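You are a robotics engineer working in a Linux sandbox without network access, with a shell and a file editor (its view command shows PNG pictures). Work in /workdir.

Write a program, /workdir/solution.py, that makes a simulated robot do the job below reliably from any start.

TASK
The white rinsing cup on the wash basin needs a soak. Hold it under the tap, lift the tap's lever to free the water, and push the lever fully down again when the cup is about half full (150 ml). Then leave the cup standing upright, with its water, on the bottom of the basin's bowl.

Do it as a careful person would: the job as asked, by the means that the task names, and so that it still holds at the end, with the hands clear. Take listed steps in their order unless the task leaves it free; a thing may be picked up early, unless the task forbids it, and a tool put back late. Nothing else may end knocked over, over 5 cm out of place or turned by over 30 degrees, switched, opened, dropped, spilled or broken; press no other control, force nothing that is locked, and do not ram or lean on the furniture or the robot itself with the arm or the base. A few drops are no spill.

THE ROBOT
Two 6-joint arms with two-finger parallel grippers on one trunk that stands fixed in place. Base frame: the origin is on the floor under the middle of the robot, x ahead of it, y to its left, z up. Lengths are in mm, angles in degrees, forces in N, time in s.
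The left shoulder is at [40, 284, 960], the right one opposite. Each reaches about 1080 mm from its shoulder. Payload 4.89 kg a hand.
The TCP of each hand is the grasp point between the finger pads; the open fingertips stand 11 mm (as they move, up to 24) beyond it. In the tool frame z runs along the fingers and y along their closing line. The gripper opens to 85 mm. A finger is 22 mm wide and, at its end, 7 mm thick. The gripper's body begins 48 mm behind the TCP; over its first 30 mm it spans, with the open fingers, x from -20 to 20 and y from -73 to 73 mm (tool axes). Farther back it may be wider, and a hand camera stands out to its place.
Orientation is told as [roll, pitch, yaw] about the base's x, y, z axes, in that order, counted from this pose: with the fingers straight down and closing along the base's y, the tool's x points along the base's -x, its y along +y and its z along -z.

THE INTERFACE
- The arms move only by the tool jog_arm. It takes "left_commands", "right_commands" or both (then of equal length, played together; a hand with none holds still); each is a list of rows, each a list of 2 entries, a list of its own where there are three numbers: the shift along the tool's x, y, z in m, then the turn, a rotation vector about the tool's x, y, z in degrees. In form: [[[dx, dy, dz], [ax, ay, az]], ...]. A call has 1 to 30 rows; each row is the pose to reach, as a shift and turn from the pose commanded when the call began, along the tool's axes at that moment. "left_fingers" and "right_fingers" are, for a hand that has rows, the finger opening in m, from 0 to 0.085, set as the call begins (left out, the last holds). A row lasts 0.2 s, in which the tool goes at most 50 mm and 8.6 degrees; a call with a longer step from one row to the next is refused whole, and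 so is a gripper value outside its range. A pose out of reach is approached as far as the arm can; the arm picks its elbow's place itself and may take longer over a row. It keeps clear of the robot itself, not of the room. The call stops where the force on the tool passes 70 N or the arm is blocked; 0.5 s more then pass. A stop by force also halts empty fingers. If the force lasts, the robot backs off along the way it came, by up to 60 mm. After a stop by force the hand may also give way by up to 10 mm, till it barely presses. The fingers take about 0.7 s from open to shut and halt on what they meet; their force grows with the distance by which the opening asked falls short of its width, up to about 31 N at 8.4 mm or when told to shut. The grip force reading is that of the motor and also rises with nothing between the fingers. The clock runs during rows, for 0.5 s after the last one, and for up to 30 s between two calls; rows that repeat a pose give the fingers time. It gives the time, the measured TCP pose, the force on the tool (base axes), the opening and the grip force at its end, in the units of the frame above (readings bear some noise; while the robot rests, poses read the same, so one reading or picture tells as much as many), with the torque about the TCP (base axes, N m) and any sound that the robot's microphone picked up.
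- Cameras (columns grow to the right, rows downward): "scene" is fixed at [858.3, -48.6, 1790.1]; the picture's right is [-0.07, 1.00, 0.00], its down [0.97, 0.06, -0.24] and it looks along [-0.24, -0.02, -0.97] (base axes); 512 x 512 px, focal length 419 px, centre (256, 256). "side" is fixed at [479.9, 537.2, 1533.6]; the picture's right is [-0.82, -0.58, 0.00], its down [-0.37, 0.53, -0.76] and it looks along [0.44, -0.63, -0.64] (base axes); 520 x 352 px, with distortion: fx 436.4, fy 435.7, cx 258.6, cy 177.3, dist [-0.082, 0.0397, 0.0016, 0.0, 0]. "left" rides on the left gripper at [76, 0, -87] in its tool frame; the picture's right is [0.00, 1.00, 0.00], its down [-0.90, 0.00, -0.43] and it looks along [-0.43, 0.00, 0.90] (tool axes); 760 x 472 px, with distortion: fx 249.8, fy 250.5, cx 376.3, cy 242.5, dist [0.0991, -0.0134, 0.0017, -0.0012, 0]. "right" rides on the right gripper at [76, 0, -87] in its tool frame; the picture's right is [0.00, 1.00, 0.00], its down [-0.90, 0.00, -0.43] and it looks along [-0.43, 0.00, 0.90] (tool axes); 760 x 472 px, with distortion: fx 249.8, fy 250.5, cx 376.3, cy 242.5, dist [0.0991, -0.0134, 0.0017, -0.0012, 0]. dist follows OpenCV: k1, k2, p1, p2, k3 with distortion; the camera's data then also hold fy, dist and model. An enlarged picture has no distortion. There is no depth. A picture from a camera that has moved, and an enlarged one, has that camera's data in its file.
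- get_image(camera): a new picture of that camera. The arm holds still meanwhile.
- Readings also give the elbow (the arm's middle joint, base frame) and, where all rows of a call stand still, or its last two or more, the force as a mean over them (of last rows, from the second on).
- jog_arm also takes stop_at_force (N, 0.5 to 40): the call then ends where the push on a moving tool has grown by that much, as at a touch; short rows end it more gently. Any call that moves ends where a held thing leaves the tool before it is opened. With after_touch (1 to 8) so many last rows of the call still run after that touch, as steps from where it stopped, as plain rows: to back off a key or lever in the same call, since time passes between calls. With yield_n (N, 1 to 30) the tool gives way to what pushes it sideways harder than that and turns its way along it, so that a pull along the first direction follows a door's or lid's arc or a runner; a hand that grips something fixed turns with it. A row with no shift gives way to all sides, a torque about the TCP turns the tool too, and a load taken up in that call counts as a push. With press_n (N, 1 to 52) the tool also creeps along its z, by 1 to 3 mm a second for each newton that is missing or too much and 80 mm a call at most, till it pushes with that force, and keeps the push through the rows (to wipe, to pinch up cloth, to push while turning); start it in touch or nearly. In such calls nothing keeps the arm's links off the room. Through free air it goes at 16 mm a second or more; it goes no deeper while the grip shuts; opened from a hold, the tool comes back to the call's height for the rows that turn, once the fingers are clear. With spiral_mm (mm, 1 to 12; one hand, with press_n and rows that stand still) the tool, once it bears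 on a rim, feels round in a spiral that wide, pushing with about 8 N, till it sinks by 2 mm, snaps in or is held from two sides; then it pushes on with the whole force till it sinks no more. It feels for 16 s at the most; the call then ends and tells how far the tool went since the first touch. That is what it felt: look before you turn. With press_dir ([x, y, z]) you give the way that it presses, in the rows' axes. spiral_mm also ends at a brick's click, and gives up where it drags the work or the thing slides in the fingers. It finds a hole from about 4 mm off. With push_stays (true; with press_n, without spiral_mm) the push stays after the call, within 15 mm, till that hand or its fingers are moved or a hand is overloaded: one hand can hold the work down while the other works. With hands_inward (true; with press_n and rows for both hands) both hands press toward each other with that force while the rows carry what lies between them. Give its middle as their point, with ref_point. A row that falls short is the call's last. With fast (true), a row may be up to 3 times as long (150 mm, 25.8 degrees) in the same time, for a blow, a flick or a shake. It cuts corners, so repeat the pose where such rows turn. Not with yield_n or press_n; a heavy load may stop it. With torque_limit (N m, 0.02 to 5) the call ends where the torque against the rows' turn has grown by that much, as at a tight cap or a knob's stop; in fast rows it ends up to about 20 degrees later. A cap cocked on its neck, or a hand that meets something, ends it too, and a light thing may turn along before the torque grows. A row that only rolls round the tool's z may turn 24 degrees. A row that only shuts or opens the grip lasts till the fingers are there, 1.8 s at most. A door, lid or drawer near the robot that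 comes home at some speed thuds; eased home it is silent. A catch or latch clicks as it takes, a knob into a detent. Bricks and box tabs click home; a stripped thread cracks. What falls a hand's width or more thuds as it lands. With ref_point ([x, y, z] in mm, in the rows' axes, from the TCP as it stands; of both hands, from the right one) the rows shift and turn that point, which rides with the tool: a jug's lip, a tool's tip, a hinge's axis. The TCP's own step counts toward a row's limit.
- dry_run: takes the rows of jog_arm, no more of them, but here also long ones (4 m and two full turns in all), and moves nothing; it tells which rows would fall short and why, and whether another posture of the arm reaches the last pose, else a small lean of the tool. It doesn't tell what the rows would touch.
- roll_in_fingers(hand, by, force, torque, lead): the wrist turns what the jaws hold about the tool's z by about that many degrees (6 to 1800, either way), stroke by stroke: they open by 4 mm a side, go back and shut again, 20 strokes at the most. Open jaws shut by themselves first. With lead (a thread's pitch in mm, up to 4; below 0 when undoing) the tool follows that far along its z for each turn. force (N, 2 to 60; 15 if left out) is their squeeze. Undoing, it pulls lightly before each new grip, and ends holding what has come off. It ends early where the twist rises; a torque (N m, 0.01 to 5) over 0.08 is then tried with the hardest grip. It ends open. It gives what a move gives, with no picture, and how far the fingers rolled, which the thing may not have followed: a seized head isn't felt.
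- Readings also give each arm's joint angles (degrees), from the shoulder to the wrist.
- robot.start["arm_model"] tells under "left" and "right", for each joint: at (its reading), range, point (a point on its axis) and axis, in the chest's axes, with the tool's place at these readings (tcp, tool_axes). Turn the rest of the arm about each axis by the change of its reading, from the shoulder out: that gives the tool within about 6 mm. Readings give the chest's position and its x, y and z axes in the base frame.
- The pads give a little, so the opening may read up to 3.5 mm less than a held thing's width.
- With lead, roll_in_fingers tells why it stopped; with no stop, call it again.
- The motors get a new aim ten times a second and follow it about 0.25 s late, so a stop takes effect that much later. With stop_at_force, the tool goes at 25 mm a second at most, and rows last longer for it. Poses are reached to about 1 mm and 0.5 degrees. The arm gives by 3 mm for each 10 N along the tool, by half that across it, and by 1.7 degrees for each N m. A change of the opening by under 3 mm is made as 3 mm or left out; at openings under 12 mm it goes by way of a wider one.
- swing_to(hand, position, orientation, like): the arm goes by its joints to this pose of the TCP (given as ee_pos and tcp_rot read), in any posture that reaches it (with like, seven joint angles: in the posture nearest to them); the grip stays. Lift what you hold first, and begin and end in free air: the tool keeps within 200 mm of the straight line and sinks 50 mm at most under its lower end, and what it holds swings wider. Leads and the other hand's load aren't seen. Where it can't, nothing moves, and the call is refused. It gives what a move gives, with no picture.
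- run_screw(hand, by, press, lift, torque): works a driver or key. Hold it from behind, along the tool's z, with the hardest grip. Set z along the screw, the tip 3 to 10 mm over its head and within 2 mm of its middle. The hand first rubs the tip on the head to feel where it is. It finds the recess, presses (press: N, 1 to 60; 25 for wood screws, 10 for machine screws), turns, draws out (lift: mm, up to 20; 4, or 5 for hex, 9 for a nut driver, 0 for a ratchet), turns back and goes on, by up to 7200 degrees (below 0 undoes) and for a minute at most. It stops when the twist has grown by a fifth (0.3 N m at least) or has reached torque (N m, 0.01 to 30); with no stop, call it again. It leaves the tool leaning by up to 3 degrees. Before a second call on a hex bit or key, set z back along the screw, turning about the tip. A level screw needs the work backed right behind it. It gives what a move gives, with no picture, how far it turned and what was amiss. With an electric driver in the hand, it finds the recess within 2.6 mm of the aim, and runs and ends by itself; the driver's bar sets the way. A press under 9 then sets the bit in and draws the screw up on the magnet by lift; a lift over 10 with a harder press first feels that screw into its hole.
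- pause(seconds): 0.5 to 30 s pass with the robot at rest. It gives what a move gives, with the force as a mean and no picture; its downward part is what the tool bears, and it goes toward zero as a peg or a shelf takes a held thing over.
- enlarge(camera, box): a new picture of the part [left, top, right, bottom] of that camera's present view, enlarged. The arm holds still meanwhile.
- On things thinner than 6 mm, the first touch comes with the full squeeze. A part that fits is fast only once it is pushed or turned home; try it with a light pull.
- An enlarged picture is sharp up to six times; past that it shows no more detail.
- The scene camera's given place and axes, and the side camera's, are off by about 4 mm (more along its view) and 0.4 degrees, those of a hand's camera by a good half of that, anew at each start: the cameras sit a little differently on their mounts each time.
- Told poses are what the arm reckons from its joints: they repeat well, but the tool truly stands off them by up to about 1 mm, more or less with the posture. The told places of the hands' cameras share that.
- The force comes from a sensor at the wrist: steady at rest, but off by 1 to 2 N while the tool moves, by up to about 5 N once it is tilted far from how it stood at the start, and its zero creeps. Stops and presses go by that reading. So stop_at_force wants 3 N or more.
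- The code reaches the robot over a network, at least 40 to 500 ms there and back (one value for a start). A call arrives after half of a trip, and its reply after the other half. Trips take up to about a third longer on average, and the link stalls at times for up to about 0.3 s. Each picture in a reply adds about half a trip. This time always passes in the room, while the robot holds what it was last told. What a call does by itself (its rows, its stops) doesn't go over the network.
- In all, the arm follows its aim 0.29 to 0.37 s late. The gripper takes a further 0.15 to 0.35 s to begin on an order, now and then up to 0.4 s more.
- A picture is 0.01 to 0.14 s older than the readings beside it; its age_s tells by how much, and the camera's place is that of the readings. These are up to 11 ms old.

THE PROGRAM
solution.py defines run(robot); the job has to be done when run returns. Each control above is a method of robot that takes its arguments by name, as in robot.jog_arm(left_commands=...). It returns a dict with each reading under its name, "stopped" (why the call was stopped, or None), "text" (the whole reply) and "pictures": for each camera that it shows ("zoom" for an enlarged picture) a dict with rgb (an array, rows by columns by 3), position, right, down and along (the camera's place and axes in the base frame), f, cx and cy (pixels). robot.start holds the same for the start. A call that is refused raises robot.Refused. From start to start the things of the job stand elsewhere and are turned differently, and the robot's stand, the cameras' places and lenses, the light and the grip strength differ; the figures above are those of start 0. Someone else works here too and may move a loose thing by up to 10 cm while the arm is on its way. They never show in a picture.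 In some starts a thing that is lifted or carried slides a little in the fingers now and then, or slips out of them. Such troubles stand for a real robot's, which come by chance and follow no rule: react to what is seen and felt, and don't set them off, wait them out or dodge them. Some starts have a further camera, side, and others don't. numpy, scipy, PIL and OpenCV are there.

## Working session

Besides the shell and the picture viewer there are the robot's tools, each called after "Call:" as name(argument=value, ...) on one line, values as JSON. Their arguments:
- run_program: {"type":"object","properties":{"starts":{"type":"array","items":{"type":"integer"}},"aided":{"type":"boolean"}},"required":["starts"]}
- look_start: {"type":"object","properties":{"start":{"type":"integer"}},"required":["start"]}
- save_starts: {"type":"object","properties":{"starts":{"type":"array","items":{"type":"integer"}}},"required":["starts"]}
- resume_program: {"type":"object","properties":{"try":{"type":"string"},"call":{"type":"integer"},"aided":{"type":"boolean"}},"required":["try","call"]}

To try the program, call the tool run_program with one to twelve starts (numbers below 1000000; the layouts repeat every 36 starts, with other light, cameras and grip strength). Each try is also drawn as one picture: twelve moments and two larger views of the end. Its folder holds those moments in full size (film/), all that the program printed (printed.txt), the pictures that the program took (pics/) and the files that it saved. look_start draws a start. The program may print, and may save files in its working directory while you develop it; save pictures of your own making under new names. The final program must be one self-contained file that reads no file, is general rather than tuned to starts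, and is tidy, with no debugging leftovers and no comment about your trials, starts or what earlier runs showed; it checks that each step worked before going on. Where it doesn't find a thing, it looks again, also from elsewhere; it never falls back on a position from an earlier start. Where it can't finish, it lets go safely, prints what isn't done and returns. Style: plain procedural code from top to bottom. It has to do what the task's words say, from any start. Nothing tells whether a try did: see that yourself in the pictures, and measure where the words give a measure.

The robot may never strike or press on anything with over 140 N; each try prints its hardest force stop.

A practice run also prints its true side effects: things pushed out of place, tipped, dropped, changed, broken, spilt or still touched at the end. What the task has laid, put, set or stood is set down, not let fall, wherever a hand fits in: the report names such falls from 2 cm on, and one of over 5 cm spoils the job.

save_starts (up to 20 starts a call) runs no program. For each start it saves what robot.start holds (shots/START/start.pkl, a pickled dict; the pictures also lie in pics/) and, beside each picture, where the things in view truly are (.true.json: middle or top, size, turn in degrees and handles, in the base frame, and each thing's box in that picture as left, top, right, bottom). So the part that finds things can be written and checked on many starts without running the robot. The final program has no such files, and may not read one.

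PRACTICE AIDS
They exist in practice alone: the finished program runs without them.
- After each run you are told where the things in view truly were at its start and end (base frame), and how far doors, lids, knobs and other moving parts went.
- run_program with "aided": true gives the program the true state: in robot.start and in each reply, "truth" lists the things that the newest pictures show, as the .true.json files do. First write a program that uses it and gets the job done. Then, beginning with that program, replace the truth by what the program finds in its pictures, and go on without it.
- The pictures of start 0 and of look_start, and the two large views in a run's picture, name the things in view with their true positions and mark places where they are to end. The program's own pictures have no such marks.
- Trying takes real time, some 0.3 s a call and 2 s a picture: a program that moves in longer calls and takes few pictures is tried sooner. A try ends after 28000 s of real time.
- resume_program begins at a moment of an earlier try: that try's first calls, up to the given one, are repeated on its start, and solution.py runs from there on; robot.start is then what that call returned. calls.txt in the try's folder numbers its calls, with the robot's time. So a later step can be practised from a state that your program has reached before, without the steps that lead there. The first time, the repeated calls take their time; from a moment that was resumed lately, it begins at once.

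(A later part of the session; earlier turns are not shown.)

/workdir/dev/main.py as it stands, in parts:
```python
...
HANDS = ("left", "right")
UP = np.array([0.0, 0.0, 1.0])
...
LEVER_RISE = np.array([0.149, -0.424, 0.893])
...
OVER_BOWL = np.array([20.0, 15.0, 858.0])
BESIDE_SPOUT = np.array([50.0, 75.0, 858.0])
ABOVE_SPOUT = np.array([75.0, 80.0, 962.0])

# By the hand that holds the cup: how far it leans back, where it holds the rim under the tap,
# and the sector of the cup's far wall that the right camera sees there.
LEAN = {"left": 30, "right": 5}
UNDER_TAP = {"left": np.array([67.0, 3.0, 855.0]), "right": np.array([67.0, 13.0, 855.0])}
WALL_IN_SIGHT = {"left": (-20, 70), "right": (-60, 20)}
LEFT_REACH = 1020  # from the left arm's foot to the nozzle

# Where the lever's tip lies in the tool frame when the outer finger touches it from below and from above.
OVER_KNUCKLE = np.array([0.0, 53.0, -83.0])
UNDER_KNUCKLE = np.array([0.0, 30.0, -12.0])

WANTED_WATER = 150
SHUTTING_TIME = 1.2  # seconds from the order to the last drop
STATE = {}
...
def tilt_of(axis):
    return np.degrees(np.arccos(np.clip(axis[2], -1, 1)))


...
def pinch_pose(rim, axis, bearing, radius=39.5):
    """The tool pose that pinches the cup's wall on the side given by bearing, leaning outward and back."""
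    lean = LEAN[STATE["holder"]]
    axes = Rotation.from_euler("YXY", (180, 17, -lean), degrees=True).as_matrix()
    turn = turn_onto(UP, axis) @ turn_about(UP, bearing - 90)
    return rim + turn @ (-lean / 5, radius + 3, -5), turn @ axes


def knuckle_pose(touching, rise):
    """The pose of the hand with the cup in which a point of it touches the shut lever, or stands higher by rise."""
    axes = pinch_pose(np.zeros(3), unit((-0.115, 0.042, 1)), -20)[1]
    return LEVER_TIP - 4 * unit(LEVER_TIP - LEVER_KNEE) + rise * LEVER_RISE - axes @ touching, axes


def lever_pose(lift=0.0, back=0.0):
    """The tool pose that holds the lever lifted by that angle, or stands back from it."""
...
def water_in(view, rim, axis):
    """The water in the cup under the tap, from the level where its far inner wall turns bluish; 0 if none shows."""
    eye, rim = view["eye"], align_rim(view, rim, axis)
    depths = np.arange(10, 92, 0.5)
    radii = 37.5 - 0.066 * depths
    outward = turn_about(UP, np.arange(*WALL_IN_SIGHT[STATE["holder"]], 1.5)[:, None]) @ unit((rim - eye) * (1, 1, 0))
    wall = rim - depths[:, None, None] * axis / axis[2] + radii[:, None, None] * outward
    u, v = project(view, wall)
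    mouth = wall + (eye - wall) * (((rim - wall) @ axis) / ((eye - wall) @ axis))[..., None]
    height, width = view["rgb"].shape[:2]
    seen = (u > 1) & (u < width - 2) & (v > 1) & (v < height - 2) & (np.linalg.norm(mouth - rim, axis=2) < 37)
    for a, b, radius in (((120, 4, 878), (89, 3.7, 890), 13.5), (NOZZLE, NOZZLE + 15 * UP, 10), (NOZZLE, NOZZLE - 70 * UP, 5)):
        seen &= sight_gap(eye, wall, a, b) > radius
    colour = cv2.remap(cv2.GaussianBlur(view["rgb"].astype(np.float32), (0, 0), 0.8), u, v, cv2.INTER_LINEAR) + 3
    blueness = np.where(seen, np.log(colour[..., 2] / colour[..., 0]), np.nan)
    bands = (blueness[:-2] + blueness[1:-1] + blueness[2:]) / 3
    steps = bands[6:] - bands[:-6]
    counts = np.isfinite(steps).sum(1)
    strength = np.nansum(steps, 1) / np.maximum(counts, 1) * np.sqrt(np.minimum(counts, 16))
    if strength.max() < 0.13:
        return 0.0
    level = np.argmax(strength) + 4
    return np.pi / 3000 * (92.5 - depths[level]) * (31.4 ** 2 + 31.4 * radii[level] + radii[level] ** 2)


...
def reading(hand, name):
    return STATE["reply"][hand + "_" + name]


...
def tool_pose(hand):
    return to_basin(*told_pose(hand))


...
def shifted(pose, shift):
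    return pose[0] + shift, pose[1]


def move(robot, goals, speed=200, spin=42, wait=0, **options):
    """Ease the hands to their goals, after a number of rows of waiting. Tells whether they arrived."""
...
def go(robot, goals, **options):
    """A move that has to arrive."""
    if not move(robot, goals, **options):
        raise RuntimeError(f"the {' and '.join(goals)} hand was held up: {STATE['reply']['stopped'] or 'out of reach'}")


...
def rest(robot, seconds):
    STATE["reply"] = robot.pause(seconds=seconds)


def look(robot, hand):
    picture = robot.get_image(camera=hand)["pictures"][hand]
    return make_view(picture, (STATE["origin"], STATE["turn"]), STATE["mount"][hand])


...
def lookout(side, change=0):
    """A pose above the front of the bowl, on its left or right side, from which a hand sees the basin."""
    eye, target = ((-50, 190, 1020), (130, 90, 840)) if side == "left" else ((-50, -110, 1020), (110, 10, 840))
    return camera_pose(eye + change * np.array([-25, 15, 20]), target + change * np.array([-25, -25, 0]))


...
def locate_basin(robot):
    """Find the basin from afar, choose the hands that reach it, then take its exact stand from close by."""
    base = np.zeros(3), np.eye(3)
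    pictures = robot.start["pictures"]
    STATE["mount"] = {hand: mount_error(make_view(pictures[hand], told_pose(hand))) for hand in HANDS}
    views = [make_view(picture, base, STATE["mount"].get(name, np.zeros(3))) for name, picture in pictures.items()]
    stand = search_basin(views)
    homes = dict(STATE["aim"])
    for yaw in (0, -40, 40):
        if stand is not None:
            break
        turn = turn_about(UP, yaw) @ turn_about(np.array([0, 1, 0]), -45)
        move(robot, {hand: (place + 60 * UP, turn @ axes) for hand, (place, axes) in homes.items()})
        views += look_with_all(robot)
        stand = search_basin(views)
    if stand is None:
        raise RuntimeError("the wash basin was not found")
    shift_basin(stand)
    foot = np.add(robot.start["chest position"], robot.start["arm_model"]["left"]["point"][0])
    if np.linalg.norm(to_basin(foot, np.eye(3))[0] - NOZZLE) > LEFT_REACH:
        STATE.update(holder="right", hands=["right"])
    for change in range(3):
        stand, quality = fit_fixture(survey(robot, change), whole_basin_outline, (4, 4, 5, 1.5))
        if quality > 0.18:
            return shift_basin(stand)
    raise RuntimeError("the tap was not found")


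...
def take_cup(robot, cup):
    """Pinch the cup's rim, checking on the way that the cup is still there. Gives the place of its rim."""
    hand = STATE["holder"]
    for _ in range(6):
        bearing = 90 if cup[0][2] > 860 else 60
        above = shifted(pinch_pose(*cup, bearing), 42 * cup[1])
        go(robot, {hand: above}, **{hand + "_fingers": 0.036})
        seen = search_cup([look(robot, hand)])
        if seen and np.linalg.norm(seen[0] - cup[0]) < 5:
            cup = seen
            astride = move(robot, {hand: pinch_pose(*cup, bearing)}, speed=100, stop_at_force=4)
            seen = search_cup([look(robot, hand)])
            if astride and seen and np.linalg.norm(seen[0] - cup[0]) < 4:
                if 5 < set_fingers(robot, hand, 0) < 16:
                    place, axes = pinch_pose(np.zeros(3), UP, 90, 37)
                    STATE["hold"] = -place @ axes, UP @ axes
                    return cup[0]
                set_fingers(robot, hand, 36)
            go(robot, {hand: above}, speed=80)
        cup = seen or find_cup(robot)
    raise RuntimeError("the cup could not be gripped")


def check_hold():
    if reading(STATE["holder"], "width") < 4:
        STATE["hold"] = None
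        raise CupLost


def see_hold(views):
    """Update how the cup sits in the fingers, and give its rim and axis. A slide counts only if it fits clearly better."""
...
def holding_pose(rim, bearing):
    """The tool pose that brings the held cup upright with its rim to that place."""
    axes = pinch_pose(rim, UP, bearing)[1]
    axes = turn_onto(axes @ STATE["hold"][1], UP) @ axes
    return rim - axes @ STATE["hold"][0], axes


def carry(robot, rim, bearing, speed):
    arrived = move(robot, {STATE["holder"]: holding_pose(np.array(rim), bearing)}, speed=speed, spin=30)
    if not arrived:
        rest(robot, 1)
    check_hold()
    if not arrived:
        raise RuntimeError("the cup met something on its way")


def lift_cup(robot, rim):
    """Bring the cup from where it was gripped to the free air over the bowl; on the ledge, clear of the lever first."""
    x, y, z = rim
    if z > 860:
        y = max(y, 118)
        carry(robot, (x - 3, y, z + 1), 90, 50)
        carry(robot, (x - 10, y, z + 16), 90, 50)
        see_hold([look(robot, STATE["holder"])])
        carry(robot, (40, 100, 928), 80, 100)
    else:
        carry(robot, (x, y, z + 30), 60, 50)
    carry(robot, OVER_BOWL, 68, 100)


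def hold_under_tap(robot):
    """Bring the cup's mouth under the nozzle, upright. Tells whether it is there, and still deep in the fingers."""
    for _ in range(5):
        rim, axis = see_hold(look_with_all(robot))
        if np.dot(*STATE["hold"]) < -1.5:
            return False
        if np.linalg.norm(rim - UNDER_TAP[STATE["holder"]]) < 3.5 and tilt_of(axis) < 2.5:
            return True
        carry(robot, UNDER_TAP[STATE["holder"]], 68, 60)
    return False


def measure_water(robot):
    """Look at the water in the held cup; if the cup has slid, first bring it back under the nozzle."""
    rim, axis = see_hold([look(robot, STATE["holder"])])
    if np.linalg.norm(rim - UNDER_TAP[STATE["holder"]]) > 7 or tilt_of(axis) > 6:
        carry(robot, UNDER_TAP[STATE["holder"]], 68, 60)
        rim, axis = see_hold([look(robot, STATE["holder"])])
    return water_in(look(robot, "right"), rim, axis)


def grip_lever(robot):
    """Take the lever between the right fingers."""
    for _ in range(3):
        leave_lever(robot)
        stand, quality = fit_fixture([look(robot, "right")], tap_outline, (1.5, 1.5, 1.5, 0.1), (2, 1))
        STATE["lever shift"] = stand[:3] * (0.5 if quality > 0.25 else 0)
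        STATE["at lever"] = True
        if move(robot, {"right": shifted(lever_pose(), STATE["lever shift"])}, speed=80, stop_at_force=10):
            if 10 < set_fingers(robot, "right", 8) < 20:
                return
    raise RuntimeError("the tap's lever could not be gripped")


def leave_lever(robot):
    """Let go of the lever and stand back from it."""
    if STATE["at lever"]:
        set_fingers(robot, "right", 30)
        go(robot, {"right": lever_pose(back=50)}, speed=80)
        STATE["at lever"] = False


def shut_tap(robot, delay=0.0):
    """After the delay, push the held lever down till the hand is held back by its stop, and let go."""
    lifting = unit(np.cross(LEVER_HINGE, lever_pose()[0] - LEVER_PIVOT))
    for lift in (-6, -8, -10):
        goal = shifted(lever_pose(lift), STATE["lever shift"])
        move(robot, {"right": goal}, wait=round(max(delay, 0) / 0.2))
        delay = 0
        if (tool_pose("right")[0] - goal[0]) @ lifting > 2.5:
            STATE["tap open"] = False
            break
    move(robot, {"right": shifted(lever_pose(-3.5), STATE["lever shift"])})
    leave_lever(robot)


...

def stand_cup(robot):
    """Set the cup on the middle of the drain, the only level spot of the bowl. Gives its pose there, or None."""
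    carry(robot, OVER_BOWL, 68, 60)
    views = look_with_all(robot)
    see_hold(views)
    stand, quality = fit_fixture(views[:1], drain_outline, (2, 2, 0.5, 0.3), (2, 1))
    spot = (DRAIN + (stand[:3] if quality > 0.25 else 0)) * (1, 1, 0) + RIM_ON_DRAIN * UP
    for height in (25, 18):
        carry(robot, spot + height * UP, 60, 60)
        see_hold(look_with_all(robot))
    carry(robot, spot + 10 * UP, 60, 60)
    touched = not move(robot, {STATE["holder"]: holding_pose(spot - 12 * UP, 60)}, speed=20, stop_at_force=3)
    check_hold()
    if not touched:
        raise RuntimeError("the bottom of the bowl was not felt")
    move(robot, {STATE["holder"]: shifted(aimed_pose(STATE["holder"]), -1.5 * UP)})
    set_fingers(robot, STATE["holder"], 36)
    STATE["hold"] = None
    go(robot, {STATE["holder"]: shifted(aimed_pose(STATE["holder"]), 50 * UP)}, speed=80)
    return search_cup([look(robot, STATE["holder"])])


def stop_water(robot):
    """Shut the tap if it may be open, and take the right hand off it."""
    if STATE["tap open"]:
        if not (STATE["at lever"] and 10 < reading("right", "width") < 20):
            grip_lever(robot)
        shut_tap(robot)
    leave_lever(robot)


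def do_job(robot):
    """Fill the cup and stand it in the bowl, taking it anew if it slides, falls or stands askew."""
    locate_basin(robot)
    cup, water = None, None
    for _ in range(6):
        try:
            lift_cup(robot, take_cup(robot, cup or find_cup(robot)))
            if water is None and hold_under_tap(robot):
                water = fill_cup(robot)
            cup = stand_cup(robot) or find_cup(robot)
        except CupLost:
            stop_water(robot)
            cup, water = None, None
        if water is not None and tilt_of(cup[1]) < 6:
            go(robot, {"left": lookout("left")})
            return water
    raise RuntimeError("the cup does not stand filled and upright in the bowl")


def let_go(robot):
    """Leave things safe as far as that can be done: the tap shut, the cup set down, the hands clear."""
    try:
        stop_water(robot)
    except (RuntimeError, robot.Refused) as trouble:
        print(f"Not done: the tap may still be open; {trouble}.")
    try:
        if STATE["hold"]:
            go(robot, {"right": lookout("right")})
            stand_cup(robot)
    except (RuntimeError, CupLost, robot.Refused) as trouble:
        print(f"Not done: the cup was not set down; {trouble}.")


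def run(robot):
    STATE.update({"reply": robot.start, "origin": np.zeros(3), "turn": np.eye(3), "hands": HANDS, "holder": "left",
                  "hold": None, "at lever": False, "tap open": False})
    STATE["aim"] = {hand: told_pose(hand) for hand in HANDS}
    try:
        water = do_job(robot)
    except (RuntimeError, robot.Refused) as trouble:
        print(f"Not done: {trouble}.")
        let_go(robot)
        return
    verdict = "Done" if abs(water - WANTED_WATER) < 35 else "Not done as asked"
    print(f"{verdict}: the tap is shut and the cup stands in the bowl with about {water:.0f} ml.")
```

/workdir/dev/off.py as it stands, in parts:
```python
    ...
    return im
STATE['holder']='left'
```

View /workdir/v/a.png

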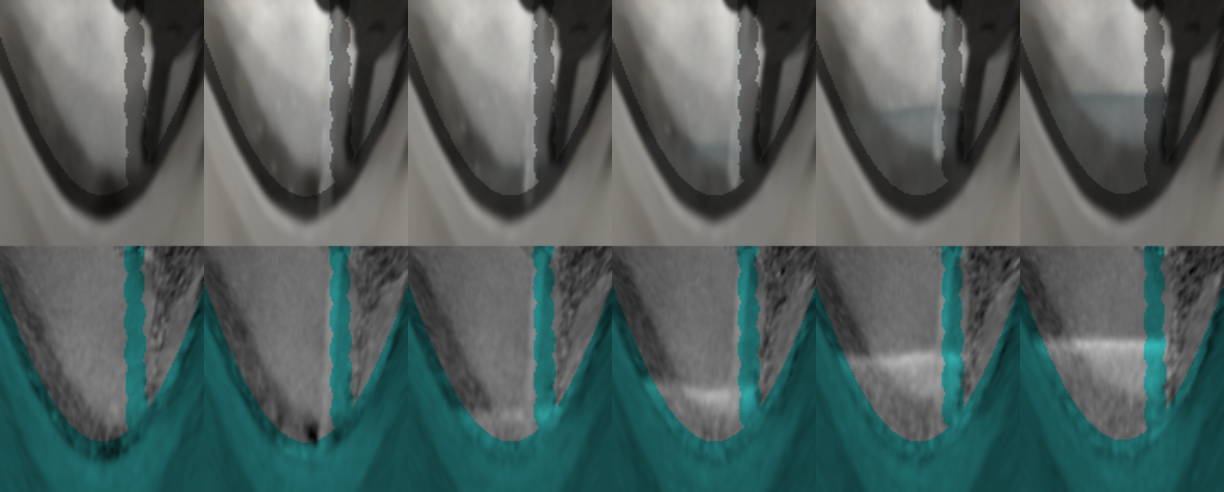

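```bash
cd /workdir/dev
python - <<'E'
s=open('main.py').read()
def rep(a,b,n=1):
    global s
    assert s.count(a)==n,(a,s.count(a));s=s.replace(a,b)
rep('''# By the hand that holds the cup: how far it leans back, where it holds the rim under the tap,
# and the sector of the cup's far wall that the right camera sees there.
LEAN = {"left": 30, "right": 5}
UNDER_TAP = {"left": np.array([67.0, 3.0, 855.0]), "right": np.array([67.0, 13.0, 855.0])}
WALL_IN_SIGHT = {"left": (-20, 70), "right": (-60, 20)}
LEFT_REACH = 1020  # from the left arm's foot to the nozzle

# Where the lever's tip lies in the tool frame when the outer finger touches it from below and from above.
OVER_KNUCKLE = np.array([0.0, 53.0, -83.0])
UNDER_KNUCKLE = np.array([0.0, 30.0, -12.0])
''','''# The two ways to work: how far the hand with the cup leans back, the side where it takes the cup on the ledge,
# where it holds the rim under the tap, and the sector of the cup's far wall that the right camera sees there.
TWO_HANDED = {"hands": HANDS, "holder": "left", "lean": 30, "side": 90, "under tap": (67, 3, 855), "sector": (-20, 70)}
ONE_HANDED = {"hands": ["right"], "holder": "right", "lean": 0, "side": 105, "under tap": (67, 13, 855), "sector": (-45, 12)}
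LEFT_REACH = 1020  # from the left arm's foot to the nozzle

# Where the lever's tip lies in the tool frame when the outer finger's knuckle touches it from below and from above.
OVER_KNUCKLE = np.array([0.0, 53.0, -84.0])
UNDER_KNUCKLE = np.array([0.0, 29.0, -14.0])
''')
rep('''    lean = LEAN[STATE["holder"]]
    axes = Rotation.from_euler("YXY", (180, 17, -lean), degrees=True).as_matrix()
''','''    axes = Rotation.from_euler("YXY", (180, 17, -STATE["lean"]), degrees=True).as_matrix()
''')
rep('(-lean / 5,','(-STATE["lean"] / 5,')
rep('WALL_IN_SIGHT[STATE["holder"]]','STATE["sector"]')
s=s.replace('UNDER_TAP[STATE["holder"]]','STATE["under tap"]')
rep('STATE.update(holder="right", hands=["right"])','STATE.update(ONE_HANDED)')
rep('bearing = 90 if cup[0][2] > 860 else 60','bearing = STATE["side"] if cup[0][2] > 860 else 60')
rep('''        carry(robot, (x - 3, y, z + 1), 90, 50)
        carry(robot, (x - 10, y, z + 16), 90, 50)
''','''        carry(robot, (x - 3, y, z + 1), STATE["side"], 50)
        carry(robot, (x - 10, y, z + 16), STATE["side"], 50)
''')
rep('''def carry(robot, rim, bearing, speed):
    arrived = move(robot, {STATE["holder"]: holding_pose(np.array(rim), bearing)}, speed=speed, spin=30)
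    if not arrived:
        rest(robot, 1)
    check_hold()
    if not arrived:
        raise RuntimeError("the cup met something on its way")
''','''def move_with_cup(robot, pose, **options):
    """Move the hand that holds the cup and see that it still does. Tells whether it arrived."""
    arrived = move(robot, {STATE["holder"]: pose}, **options)
    if not arrived:
        rest(robot, 0.5)
    check_hold()
    return arrived


def carry(robot, rim, bearing, speed, wait=0):
    if not move_with_cup(robot, holding_pose(np.array(rim), bearing), speed=speed, spin=36, wait=wait):
        raise RuntimeError("the cup met something on its way")
''')
a=s.index('def measure_water(');b=s.index('def grip_lever(')
s=s[:a]+'''def measure_water(robot):
    """Look at the water in the held cup; if the cup has slid, first bring it back under the nozzle."""
    view = look(robot, STATE["holder"])
    rim, axis = see_hold([view])
    if np.linalg.norm(rim - STATE["under tap"]) > 7 or tilt_of(axis) > 6:
        carry(robot, STATE["under tap"], 68, 60)
        view = look(robot, STATE["holder"])
        rim, axis = see_hold([view])
    return water_in(view if STATE["holder"] == "right" else look(robot, "right"), rim, axis)


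'''+s[b:]
a=s.index('def shut_tap(');b=s.index('def stand_cup(')
s=s[:a]+'''def lower_gripped_lever(robot, wait):
    """Push the gripped lever down till the hand is held back by its stop, and let go."""
    for lift in (-6, -8, -10):
        goal = shifted(lever_pose(lift), STATE["lever shift"])
        move(robot, {"right": goal}, wait=wait)
        wait = 0
        if (tool_pose("right")[0] - goal[0]) @ LEVER_RISE > 2.5:
            STATE["tap open"] = False
            break
    move(robot, {"right": shifted(lever_pose(-3.5), STATE["lever shift"])})
    leave_lever(robot)


def lower_lever_with_knuckle(robot, wait):
    """Take the cup out of the water's way, press the lever down to its stop, and bring the cup back."""
    carry(robot, BESIDE_SPOUT, 68, 100, wait)
    carry(robot, ABOVE_SPOUT, -20, 100)
    move_with_cup(robot, knuckle_pose(UNDER_KNUCKLE, 18))
    for force in (8, 12):
        held_back = not move_with_cup(robot, knuckle_pose(UNDER_KNUCKLE, -10), speed=15, stop_at_force=force)
        if held_back and (tool_pose("right")[0] - knuckle_pose(UNDER_KNUCKLE, 0)[0]) @ LEVER_RISE < 2.5:
            STATE["tap open"] = False
            break
    carry(robot, ABOVE_SPOUT, -20, 100)
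    carry(robot, BESIDE_SPOUT, 68, 100)
    carry(robot, STATE["under tap"], 68, 100)


def open_tap(robot, lift):
    """Lift the lever by about that angle. Gives the time from which the water runs into the cup."""
    if STATE["holder"] == "left":
        grip_lever(robot)
        STATE["tap open"] = True
        go(robot, {"right": shifted(lever_pose(lift), STATE["lever shift"])})
        return STATE["reply"]["time"] + 0.4
    if not move_with_cup(robot, knuckle_pose(OVER_KNUCKLE, -8)):
        raise RuntimeError("the hand did not get under the tap's lever")
    STATE["tap open"] = True
    move_with_cup(robot, knuckle_pose(OVER_KNUCKLE, 1.1 * lift), speed=20)
    move_with_cup(robot, knuckle_pose(OVER_KNUCKLE, -8))
    carry(robot, STATE["under tap"], 68, 100)
    return STATE["reply"]["time"] - 0.5


def shut_tap(robot, delay=0.0):
    """After the delay, push the lever fully down."""
    wait = round(max(delay, 0) / 0.2)
    if STATE["holder"] == "right" and STATE["hold"]:
        return lower_lever_with_knuckle(robot, wait)
    if not (STATE["at lever"] and 10 < reading("right", "width") < 20):
        grip_lever(robot)
    lower_gripped_lever(robot, wait)


def pour(robot, lift, water, flow):
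    """Open the tap, follow the rising water and shut the tap in time. Gives the seconds that it ran."""
    opened = open_tap(robot, lift)
    now = STATE["reply"]["time"]
    before, flows = now - 3.5, []
    while (delay := opened + (WANTED_WATER - water) / flow - now - SHUTTING_TIME) > now - before:
        before, seen = now, measure_water(robot)
        rest(robot, 0.5)
        check_hold()
        now = STATE["reply"]["time"]
        if seen > water + 20:
            flows.append((seen - water) / max((before + now) / 2 - opened, 1))
            flow = np.median(flows[-3:])
    shut_tap(robot, delay)
    return now + max(delay, 0) + SHUTTING_TIME - opened


def fill_cup(robot):
    """Run water into the held cup till it is half full, and see that the tap is tight. Gives the amount."""
    if STATE["holder"] == "left":
        go(robot, {"right": lever_pose(back=50)}, right_fingers=0.03)
    water, lift, flow = measure_water(robot), 5.5, 14
    for _ in range(4):
        if water > WANTED_WATER - 22:
            break
        before, force = water, reading(STATE["holder"], "contact_force")[2]
        seconds = pour(robot, lift, water, flow)
        weighed = (force - reading(STATE["holder"], "contact_force")[2]) / 0.00981
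        water = measure_water(robot) or before + (weighed if weighed > 60 else 0)
        lift, flow = (lift, (water - before) / seconds) if water > before + 10 else (lift + 1.5, flow)
    for _ in range(3):
        rest(robot, 3)
        check_hold()
        before, water = water, measure_water(robot) or water
        if water < before + 10 and not STATE["tap open"]:
            return water
        STATE["tap open"] = True
        shut_tap(robot)
        water = measure_water(robot) or water
    raise RuntimeError("the tap does not shut")


'''+s[b:]
rep('''    carry(robot, OVER_BOWL, 68, 60)
    views''','''    if STATE["holder"] == "left":
        go(robot, {"right": lookout("right")})
    carry(robot, OVER_BOWL, 68, 60)
    views''')
rep('''    touched = not move(robot, {STATE["holder"]: holding_pose(spot - 12 * UP, 60)}, speed=20, stop_at_force=3)
    check_hold()
    if not touched:
''','''    if move_with_cup(robot, holding_pose(spot - 12 * UP, 60), speed=20, stop_at_force=3):
''')
rep('''    if STATE["tap open"]:
        if not (STATE["at lever"] and 10 < reading("right", "width") < 20):
            grip_lever(robot)
        shut_tap(robot)
    leave_lever(robot)
''','''    if STATE["tap open"]:
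        if STATE["holder"] == "right" and not STATE["hold"]:
            go(robot, {"right": pinch_pose(BESIDE_SPOUT, UP, 68)})
            go(robot, {"right": lookout("left")})
            go(robot, {"right": lever_pose(back=50)}, right_fingers=0.03)
        shut_tap(robot)
    leave_lever(robot)
''')
rep('''go(robot, {"left": lookout("left")})
            return water''','''go(robot, {STATE["holder"]: lookout("left")})
            return water''')
rep('''            go(robot, {"right": lookout("right")})
            stand_cup(robot)''','''            stand_cup(robot)''')
rep('''STATE.update({"reply": robot.start, "origin": np.zeros(3), "turn": np.eye(3), "hands": HANDS, "holder": "left",
                  "hold": None, "at lever": False, "tap open": False})''','''STATE.update({"reply": robot.start, "origin": np.zeros(3), "turn": np.eye(3),
                  "hold": None, "at lever": False, "tap open": False, **TWO_HANDED})''')
open('main.py','w').write(s)
E
sed -i "s/^STATE\['holder'\]='left'/STATE.update(TWO_HANDED)/" off.py
cat main.py wrap.py > ../solution.py; python -c "import main"; wc main.py
```

```text
  805  4811 36335 main.py
```

Call:
run_program(starts=[16,52,88,124,160,196,232,268,304,340,133,134], aided=true)

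```text
start 16: the program ran to its end; ended at 176 s after 127 calls; force stops 0; side effects: none; picture: runs/023_start16/film.png
truly, at the start (base frame, mm): rinsing cup middle [678.0, -706.0, 868.0], turned -82.0 degrees; wash basin top [501.0, -638.0, 677.0], turned -135.0 degrees
truly, at the end (base frame, mm): rinsing cup middle [500.0, -636.0, 724.0], turned -125.0 degrees; wash basin top [501.0, -638.0, 677.0], turned -135.0 degrees; basin tap lever middle [638.0, -755.0, 914.0], turned to -0.0 degrees (shut 0.0, open 26.0); basin tap heat collar middle [633.0, -764.0, 889.0], turned to 6.4 degrees (shut -45.0, open 45.0); face wash bottle middle [510.0, -883.0, 920.0], turned -103.0 degrees; face wash bottle pump middle [504.0, -881.0, 1048.0], slid to -0.0 (shut 0.0, open 14.0)
truly, parts that move: basin tap lever turns from 0 (shut) to 26 (open) degrees: -0 at the start, -0 to 2.4 on the way, -0 at the end; basin tap heat collar turns from -45 (shut) to 45 (open) degrees: -0 at the start, -0 to 6.9 on the way, 6.4 at the end; face wash bottle pump slides from 0 (shut) to 14 (open) mm: -0 at the start, -0 to -0 on the way, -0 at the end
Done: the tap is shut and the cup stands in the bowl with about 151 ml.

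start 52: the program ran to its end; ended at 231 s after 137 calls; force stops 0; side effects: none; picture: runs/023_start52/film.png
truly, at the start (base frame, mm): rinsing cup middle [678.0, -706.0, 868.0], turned -82.0 degrees; wash basin top [501.0, -638.0, 677.0], turned -135.0 degrees
truly, at the end (base frame, mm): rinsing cup middle [499.0, -638.0, 724.0], turned -126.0 degrees; wash basin top [501.0, -638.0, 677.0], turned -135.0 degrees; basin tap heat collar middle [633.0, -764.0, 889.0], turned to 7.7 degrees (shut -45.0, open 45.0); basin tap lever middle [639.0, -756.0, 914.0], turned to -0.0 degrees (shut 0.0, open 26.0); face wash bottle middle [510.0, -883.0, 920.0], turned -103.0 degrees; basin stop valve middle [681.0, -726.0, 520.0], turned to 90.0 degrees (shut 0.0, open 90.0); face wash bottle pump middle [504.0, -881.0, 1048.0], slid to -0.0 (shut 0.0, open 14.0); dental floss box middle [162.0, -590.0, 583.0], turned -133.0 degrees
truly, parts that move: basin tap lever turns from 0 (shut) to 26 (open) degrees: -0 at the start, -0 to 2.5 on the way, -0 at the end; basin tap heat collar turns from -45 (shut) to 45 (open) degrees: -0 at the start, -0 to 7.8 on the way, 7.7 at the end; face wash bottle pump slides from 0 (shut) to 14 (open) mm: -0 at the start, -0 to -0 on the way, -0 at the end; basin stop valve turns from 0 (shut) to 90 (open) degrees: 90 at the start, 90 to 90 on the way, 90 at the end
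Not done: the tap does not shut.

start 88: the program ran to its end; ended at 224 s after 133 calls; force stops 0; side effects: none; picture: runs/023_start88/film.png
truly, at the start (base frame, mm): rinsing cup middle [678.0, -706.0, 868.0], turned -82.0 degrees; wash basin top [501.0, -638.0, 677.0], turned -135.0 degrees; hair oil spray spray button middle [63.0, -555.0, 759.0], slid to -0.0 (shut 0.0, open 5.0)
truly, at the end (base frame, mm): rinsing cup middle [500.0, -636.0, 724.0], turned -129.0 degrees; wash basin top [501.0, -638.0, 677.0], turned -135.0 degrees; basin tap heat collar middle [633.0, -764.0, 889.0], turned to 9.2 degrees (shut -45.0, open 45.0); basin tap lever middle [639.0, -756.0, 914.0], turned to -0.0 degrees (shut 0.0, open 26.0); face wash bottle middle [510.0, -883.0, 920.0], turned -103.0 degrees; face wash bottle pump middle [504.0, -881.0, 1048.0], slid to -0.0 (shut 0.0, open 14.0); dental floss box middle [162.0, -590.0, 583.0], turned -133.0 degrees
truly, parts that move: hair oil spray spray button slides from 0 (shut) to 5 (open) mm: -0 at the start, -0 to -0 on the way, -0 at the end; basin tap lever turns from 0 (shut) to 26 (open) degrees: -0 at the start, -0 to 2.7 on the way, -0 at the end; basin tap heat collar turns from -45 (shut) to 45 (open) degrees: -0 at the start, -0 to 9.2 on the way, 9.2 at the end; face wash bottle pump slides from 0 (shut) to 14 (open) mm: -0 at the start, -0 to -0 on the way, -0 at the end
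Not done: the tap does not shut.

start 124: the program ran to its end; ended at 199 s after 107 calls; force stops 0; side effects: none; picture: runs/023_start124/film.png
truly, at the start (base frame, mm): rinsing cup middle [678.0, -706.0, 868.0], turned -82.0 degrees; wash basin top [501.0, -638.0, 677.0], turned -135.0 degrees
truly, at the end (base frame, mm): rinsing cup middle [500.0, -638.0, 724.0], turned -126.0 degrees; wash basin top [501.0, -638.0, 677.0], turned -135.0 degrees; basin tap heat collar middle [633.0, -764.0, 889.0], turned to 6.6 degrees (shut -45.0, open 45.0); basin tap lever middle [638.0, -755.0, 914.0], turned to -0.0 degrees (shut 0.0, open 26.0); face wash bottle middle [510.0, -883.0, 920.0], turned -103.0 degrees; face wash bottle pump middle [504.0, -881.0, 1048.0], slid to -0.0 (shut 0.0, open 14.0)
truly, parts that move: basin tap lever turns from 0 (shut) to 26 (open) degrees: -0 at the start, -0 to 3.3 on the way, -0 at the end; basin tap heat collar turns from -45 (shut) to 45 (open) degrees: -0 at the start, -0 to 6.6 on the way, 6.6 at the end; face wash bottle pump slides from 0 (shut) to 14 (open) mm: -0 at the start, -0 to -0 on the way, -0 at the end
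Not done: the tap does not shut.

start 160: the program ran to its end; ended at 91 s after 55 calls; force stops 0; side effects: spilled 27 ml or g; something was spilt; picture: runs/023_start160/film.png
truly, at the start (base frame, mm): rinsing cup middle [678.0, -706.0, 868.0], turned -82.0 degrees; wash basin top [501.0, -638.0, 677.0], turned -135.0 degrees; hair oil spray spray button middle [63.0, -555.0, 759.0], slid to -0.0 (shut 0.0, open 5.0)
truly, at the end (base frame, mm): rinsing cup middle [500.0, -638.0, 724.0], turned -128.0 degrees; wash basin top [501.0, -638.0, 677.0], turned -135.0 degrees; basin tap heat collar middle [633.0, -764.0, 889.0], turned to 0.6 degrees (shut -45.0, open 45.0); basin tap lever middle [637.0, -755.0, 914.0], turned to 2.6 degrees (shut 0.0, open 26.0); face wash bottle middle [510.0, -883.0, 920.0], turned -103.0 degrees; face wash bottle pump middle [504.0, -881.0, 1048.0], slid to -0.0 (shut 0.0, open 14.0)
truly, parts that move: hair oil spray spray button slides from 0 (shut) to 5 (open) mm: -0 at the start, -0 to -0 on the way, -0 at the end; basin tap lever turns from 0 (shut) to 26 (open) degrees: -0 at the start, -0 to 2.6 on the way, 2.6 at the end; basin tap heat collar turns from -45 (shut) to 45 (open) degrees: -0 at the start, -0 to 0.6 on the way, 0.6 at the end; face wash bottle pump slides from 0 (shut) to 14 (open) mm: -0 at the start, -0 to -0 on the way, -0 at the end
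Not done: the cup met something on its way.
Not done: the tap may still be open; the cup met something on its way.

start 196: the program ran to its end; ended at 110 s after 67 calls; force stops 0; side effects: none; picture: runs/023_start196/film.png
truly, at the start (base frame, mm): rinsing cup middle [678.0, -706.0, 868.0], turned -82.0 degrees; wash basin top [501.0, -638.0, 677.0], turned -135.0 degrees
truly, at the end (base frame, mm): rinsing cup middle [499.0, -638.0, 724.0], turned -127.0 degrees; wash basin top [501.0, -638.0, 677.0], turned -135.0 degrees; basin tap lever middle [637.0, -755.0, 914.0], turned to -0.0 degrees (shut 0.0, open 26.0); basin tap heat collar middle [633.0, -764.0, 889.0], turned to 1.2 degrees (shut -45.0, open 45.0); face wash bottle middle [510.0, -883.0, 920.0], turned -103.0 degrees; face wash bottle pump middle [504.0, -881.0, 1048.0], slid to -0.0 (shut 0.0, open 14.0)
truly, parts that move: basin tap lever turns from 0 (shut) to 26 (open) degrees: -0 at the start, -0 to 4 on the way, -0 at the end; basin tap heat collar turns from -45 (shut) to 45 (open) degrees: -0 at the start, -0 to 1.2 on the way, 1.2 at the end; face wash bottle pump slides from 0 (shut) to 14 (open) mm: -0 at the start, -0 to -0 on the way, -0 at the end; basin stop valve turns from 0 (shut) to 90 (open) degrees: 90 at the start, 90 to 90 on the way, 90 at the end
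Done: the tap is shut and the cup stands in the bowl with about 153 ml.

start 232: the program ran to its end; ended at 225 s after 146 calls; force stops 0; side effects: none; picture: runs/023_start232/film.png
truly, at the start (base frame, mm): rinsing cup middle [678.0, -706.0, 868.0], turned -82.0 degrees; wash basin top [501.0, -638.0, 677.0], turned -135.0 degrees; hair oil spray spray button middle [63.0, -555.0, 759.0], slid to -0.0 (shut 0.0, open 5.0)
truly, at the end (base frame, mm): rinsing cup middle [498.0, -640.0, 724.0], turned -129.0 degrees; wash basin top [501.0, -638.0, 677.0], turned -135.0 degrees; basin tap lever middle [639.0, -756.0, 914.0], turned to -0.0 degrees (shut 0.0, open 26.0); basin tap heat collar middle [633.0, -764.0, 889.0], turned to 13.8 degrees (shut -45.0, open 45.0); face wash bottle middle [510.0, -883.0, 920.0], turned -103.0 degrees; face wash bottle pump middle [504.0, -881.0, 1048.0], slid to -0.0 (shut 0.0, open 14.0)
truly, parts that move: hair oil spray spray button slides from 0 (shut) to 5 (open) mm: -0 at the start, -0 to -0 on the way, -0 at the end; basin tap lever turns from 0 (shut) to 26 (open) degrees: -0 at the start, -0 to 0.7 on the way, -0 at the end; basin tap heat collar turns from -45 (shut) to 45 (open) degrees: -0 at the start, -0 to 13.8 on the way, 13.8 at the end; face wash bottle pump slides from 0 (shut) to 14 (open) mm: -0 at the start, -0 to -0 on the way, -0 at the end
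Not done as asked: the tap is shut and the cup stands in the bowl with about 0 ml.

start 268: the program ran to its end; ended at 204 s after 108 calls; force stops 0; side effects: none; picture: runs/023_start268/film.png
truly, at the start (base frame, mm): rinsing cup middle [678.0, -706.0, 868.0], turned -82.0 degrees; wash basin top [501.0, -638.0, 677.0], turned -135.0 degrees; hair oil spray spray button middle [63.0, -555.0, 759.0], slid to -0.0 (shut 0.0, open 5.0)
truly, at the end (base frame, mm): rinsing cup middle [500.0, -637.0, 724.0], turned -126.0 degrees; wash basin top [501.0, -638.0, 677.0], turned -135.0 degrees; basin tap heat collar middle [633.0, -764.0, 889.0], turned to 6.3 degrees (shut -45.0, open 45.0); basin tap lever middle [638.0, -755.0, 914.0], turned to -0.0 degrees (shut 0.0, open 26.0); face wash bottle middle [510.0, -883.0, 920.0], turned -103.0 degrees; face wash bottle pump middle [504.0, -881.0, 1048.0], slid to -0.0 (shut 0.0, open 14.0); dental floss box middle [162.0, -590.0, 583.0], turned -133.0 degrees
truly, parts that move: hair oil spray spray button slides from 0 (shut) to 5 (open) mm: -0 at the start, -0 to -0 on the way, -0 at the end; basin tap lever turns from 0 (shut) to 26 (open) degrees: -0 at the start, -0 to 2.9 on the way, -0 at the end; basin tap heat collar turns from -45 (shut) to 45 (open) degrees: -0 at the start, -0 to 6.3 on the way, 6.3 at the end; face wash bottle pump slides from 0 (shut) to 14 (open) mm: -0 at the start, -0 to -0 on the way, -0 at the end
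Not done: the cup met something on its way.
Not done: the tap may still be open; the cup met something on its way.

start 304: the program ran to its end; ended at 15 s after 9 calls; force stops 0; side effects: none; picture: runs/023_start304/film.png
truly, at the start (base frame, mm): rinsing cup middle [678.0, -706.0, 868.0], turned -82.0 degrees; wash basin top [501.0, -638.0, 677.0], turned -135.0 degrees
truly, at the end (base frame, mm): rinsing cup middle [678.0, -706.0, 868.0], turned -82.0 degrees; wash basin top [501.0, -638.0, 677.0], turned -135.0 degrees
Not done: the wash basin was not found.

start 340: the program ran to its end; ended at 110 s after 71 calls; force stops 0; side effects: none; picture: runs/023_start340/film.png
truly, at the start (base frame, mm): rinsing cup middle [678.0, -706.0, 868.0], turned -82.0 degrees; wash basin top [501.0, -638.0, 677.0], turned -135.0 degrees; hair oil spray spray button middle [63.0, -555.0, 759.0], slid to -0.0 (shut 0.0, open 5.0)
truly, at the end (base frame, mm): rinsing cup middle [500.0, -638.0, 724.0], turned -127.0 degrees; wash basin top [501.0, -638.0, 677.0], turned -135.0 degrees; basin tap lever middle [637.0, -755.0, 914.0], turned to -0.0 degrees (shut 0.0, open 26.0); basin tap heat collar middle [633.0, -764.0, 889.0], turned to 1.1 degrees (shut -45.0, open 45.0); face wash bottle middle [510.0, -883.0, 920.0], turned -103.0 degrees; face wash bottle pump middle [504.0, -881.0, 1048.0], slid to -0.0 (shut 0.0, open 14.0)
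truly, parts that move: hair oil spray spray button slides from 0 (shut) to 5 (open) mm: -0 at the start, -0 to -0 on the way, -0 at the end; basin tap lever turns from 0 (shut) to 26 (open) degrees: -0 at the start, -0 to 3.7 on the way, -0 at the end; basin tap heat collar turns from -45 (shut) to 45 (open) degrees: -0 at the start, -0 to 1.1 on the way, 1.1 at the end; face wash bottle pump slides from 0 (shut) to 14 (open) mm: -0 at the start, -0 to -0 on the way, -0 at the end
Done: the tap is shut and the cup stands in the bowl with about 151 ml.

start 133: the program ran to its end; ended at 83 s after 76 calls; force stops 0; side effects: none; picture: runs/023_start133/film.png
truly, at the start (base frame, mm): rinsing cup middle [980.0, 156.0, 867.0], turned -90.0 degrees; wash basin top [805.0, -47.0, 677.0], turned -90.0 degrees; hair oil spray spray button middle [437.0, -299.0, 759.0], slid to -0.0 (shut 0.0, open 5.0); foot spray can cap middle [483.0, -327.0, 745.0], turned -70.0 degrees; body spray can cap middle [410.0, -334.0, 713.0], turned 105.0 degrees; face wash bottle pump middle [980.0, -217.0, 1048.0], slid to -0.0 (shut 0.0, open 14.0)
truly, at the end (base frame, mm): rinsing cup middle [805.0, -47.0, 724.0], turned -120.0 degrees; wash basin top [805.0, -47.0, 677.0], turned -90.0 degrees; basin tap lever middle [984.0, -34.0, 914.0], turned to 0.0 degrees (shut 0.0, open 26.0); basin tap heat collar middle [988.0, -43.0, 889.0], turned to -2.3 degrees (shut -45.0, open 45.0); face wash bottle middle [986.0, -214.0, 920.0], turned -58.0 degrees; face wash bottle pump middle [980.0, -217.0, 1048.0], slid to -0.0 (shut 0.0, open 14.0)
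truly, parts that move: hair oil spray spray button slides from 0 (shut) to 5 (open) mm: -0 at the start, -0 to -0 on the way, -0 at the end; face wash bottle pump slides from 0 (shut) to 14 (open) mm: -0 at the start, -0 to -0 on the way, -0 at the end; basin tap lever turns from 0 (shut) to 26 (open) degrees: -0 at the start, -0 to 5.1 on the way, 0 at the end; basin tap heat collar turns from -45 (shut) to 45 (open) degrees: 0 at the start, -2.3 to 0 on the way, -2.3 at the end; basin stop valve turns from 0 (shut) to 90 (open) degrees: 90 at the start, 90 to 90 on the way, 90 at the end
Done: the tap is shut and the cup stands in the bowl with about 147 ml.

start 134: the program ran to its end; ended at 99 s after 66 calls; force stops 0; side effects: none; picture: runs/023_start134/film.png
truly, at the start (base frame, mm): rinsing cup middle [992.0, 190.0, 868.0], turned 164.0 degrees; wash basin top [805.0, 3.0, 677.0], turned -90.0 degrees; hair oil spray spray button middle [438.0, -249.0, 759.0], slid to -0.0 (shut 0.0, open 5.0); foot spray can cap middle [483.0, -277.0, 745.0], turned -70.0 degrees; face wash bottle pump middle [980.0, -167.0, 1048.0], slid to -0.0 (shut 0.0, open 14.0)
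truly, at the end (base frame, mm): rinsing cup middle [805.0, 4.0, 724.0], turned 134.0 degrees; wash basin top [805.0, 3.0, 677.0], turned -90.0 degrees; basin tap lever middle [984.0, 16.0, 914.0], turned to 0.0 degrees (shut 0.0, open 26.0); basin tap heat collar middle [988.0, 7.0, 889.0], turned to -2.5 degrees (shut -45.0, open 45.0); face wash bottle middle [986.0, -164.0, 920.0], turned -58.0 degrees; face wash bottle pump middle [980.0, -167.0, 1048.0], slid to -0.0 (shut 0.0, open 14.0)
truly, parts that move: hair oil spray spray button slides from 0 (shut) to 5 (open) mm: -0 at the start, -0 to -0 on the way, -0 at the end; face wash bottle pump slides from 0 (shut) to 14 (open) mm: -0 at the start, -0 to -0 on the way, -0 at the end; basin tap lever turns from 0 (shut) to 26 (open) degrees: -0 at the start, -0 to 5.6 on the way, 0 at the end; basin tap heat collar turns from -45 (shut) to 45 (open) degrees: 0 at the start, -2.5 to 0 on the way, -2.5 at the end
Done: the tap is shut and the cup stands in the bowl with about 144 ml.
```

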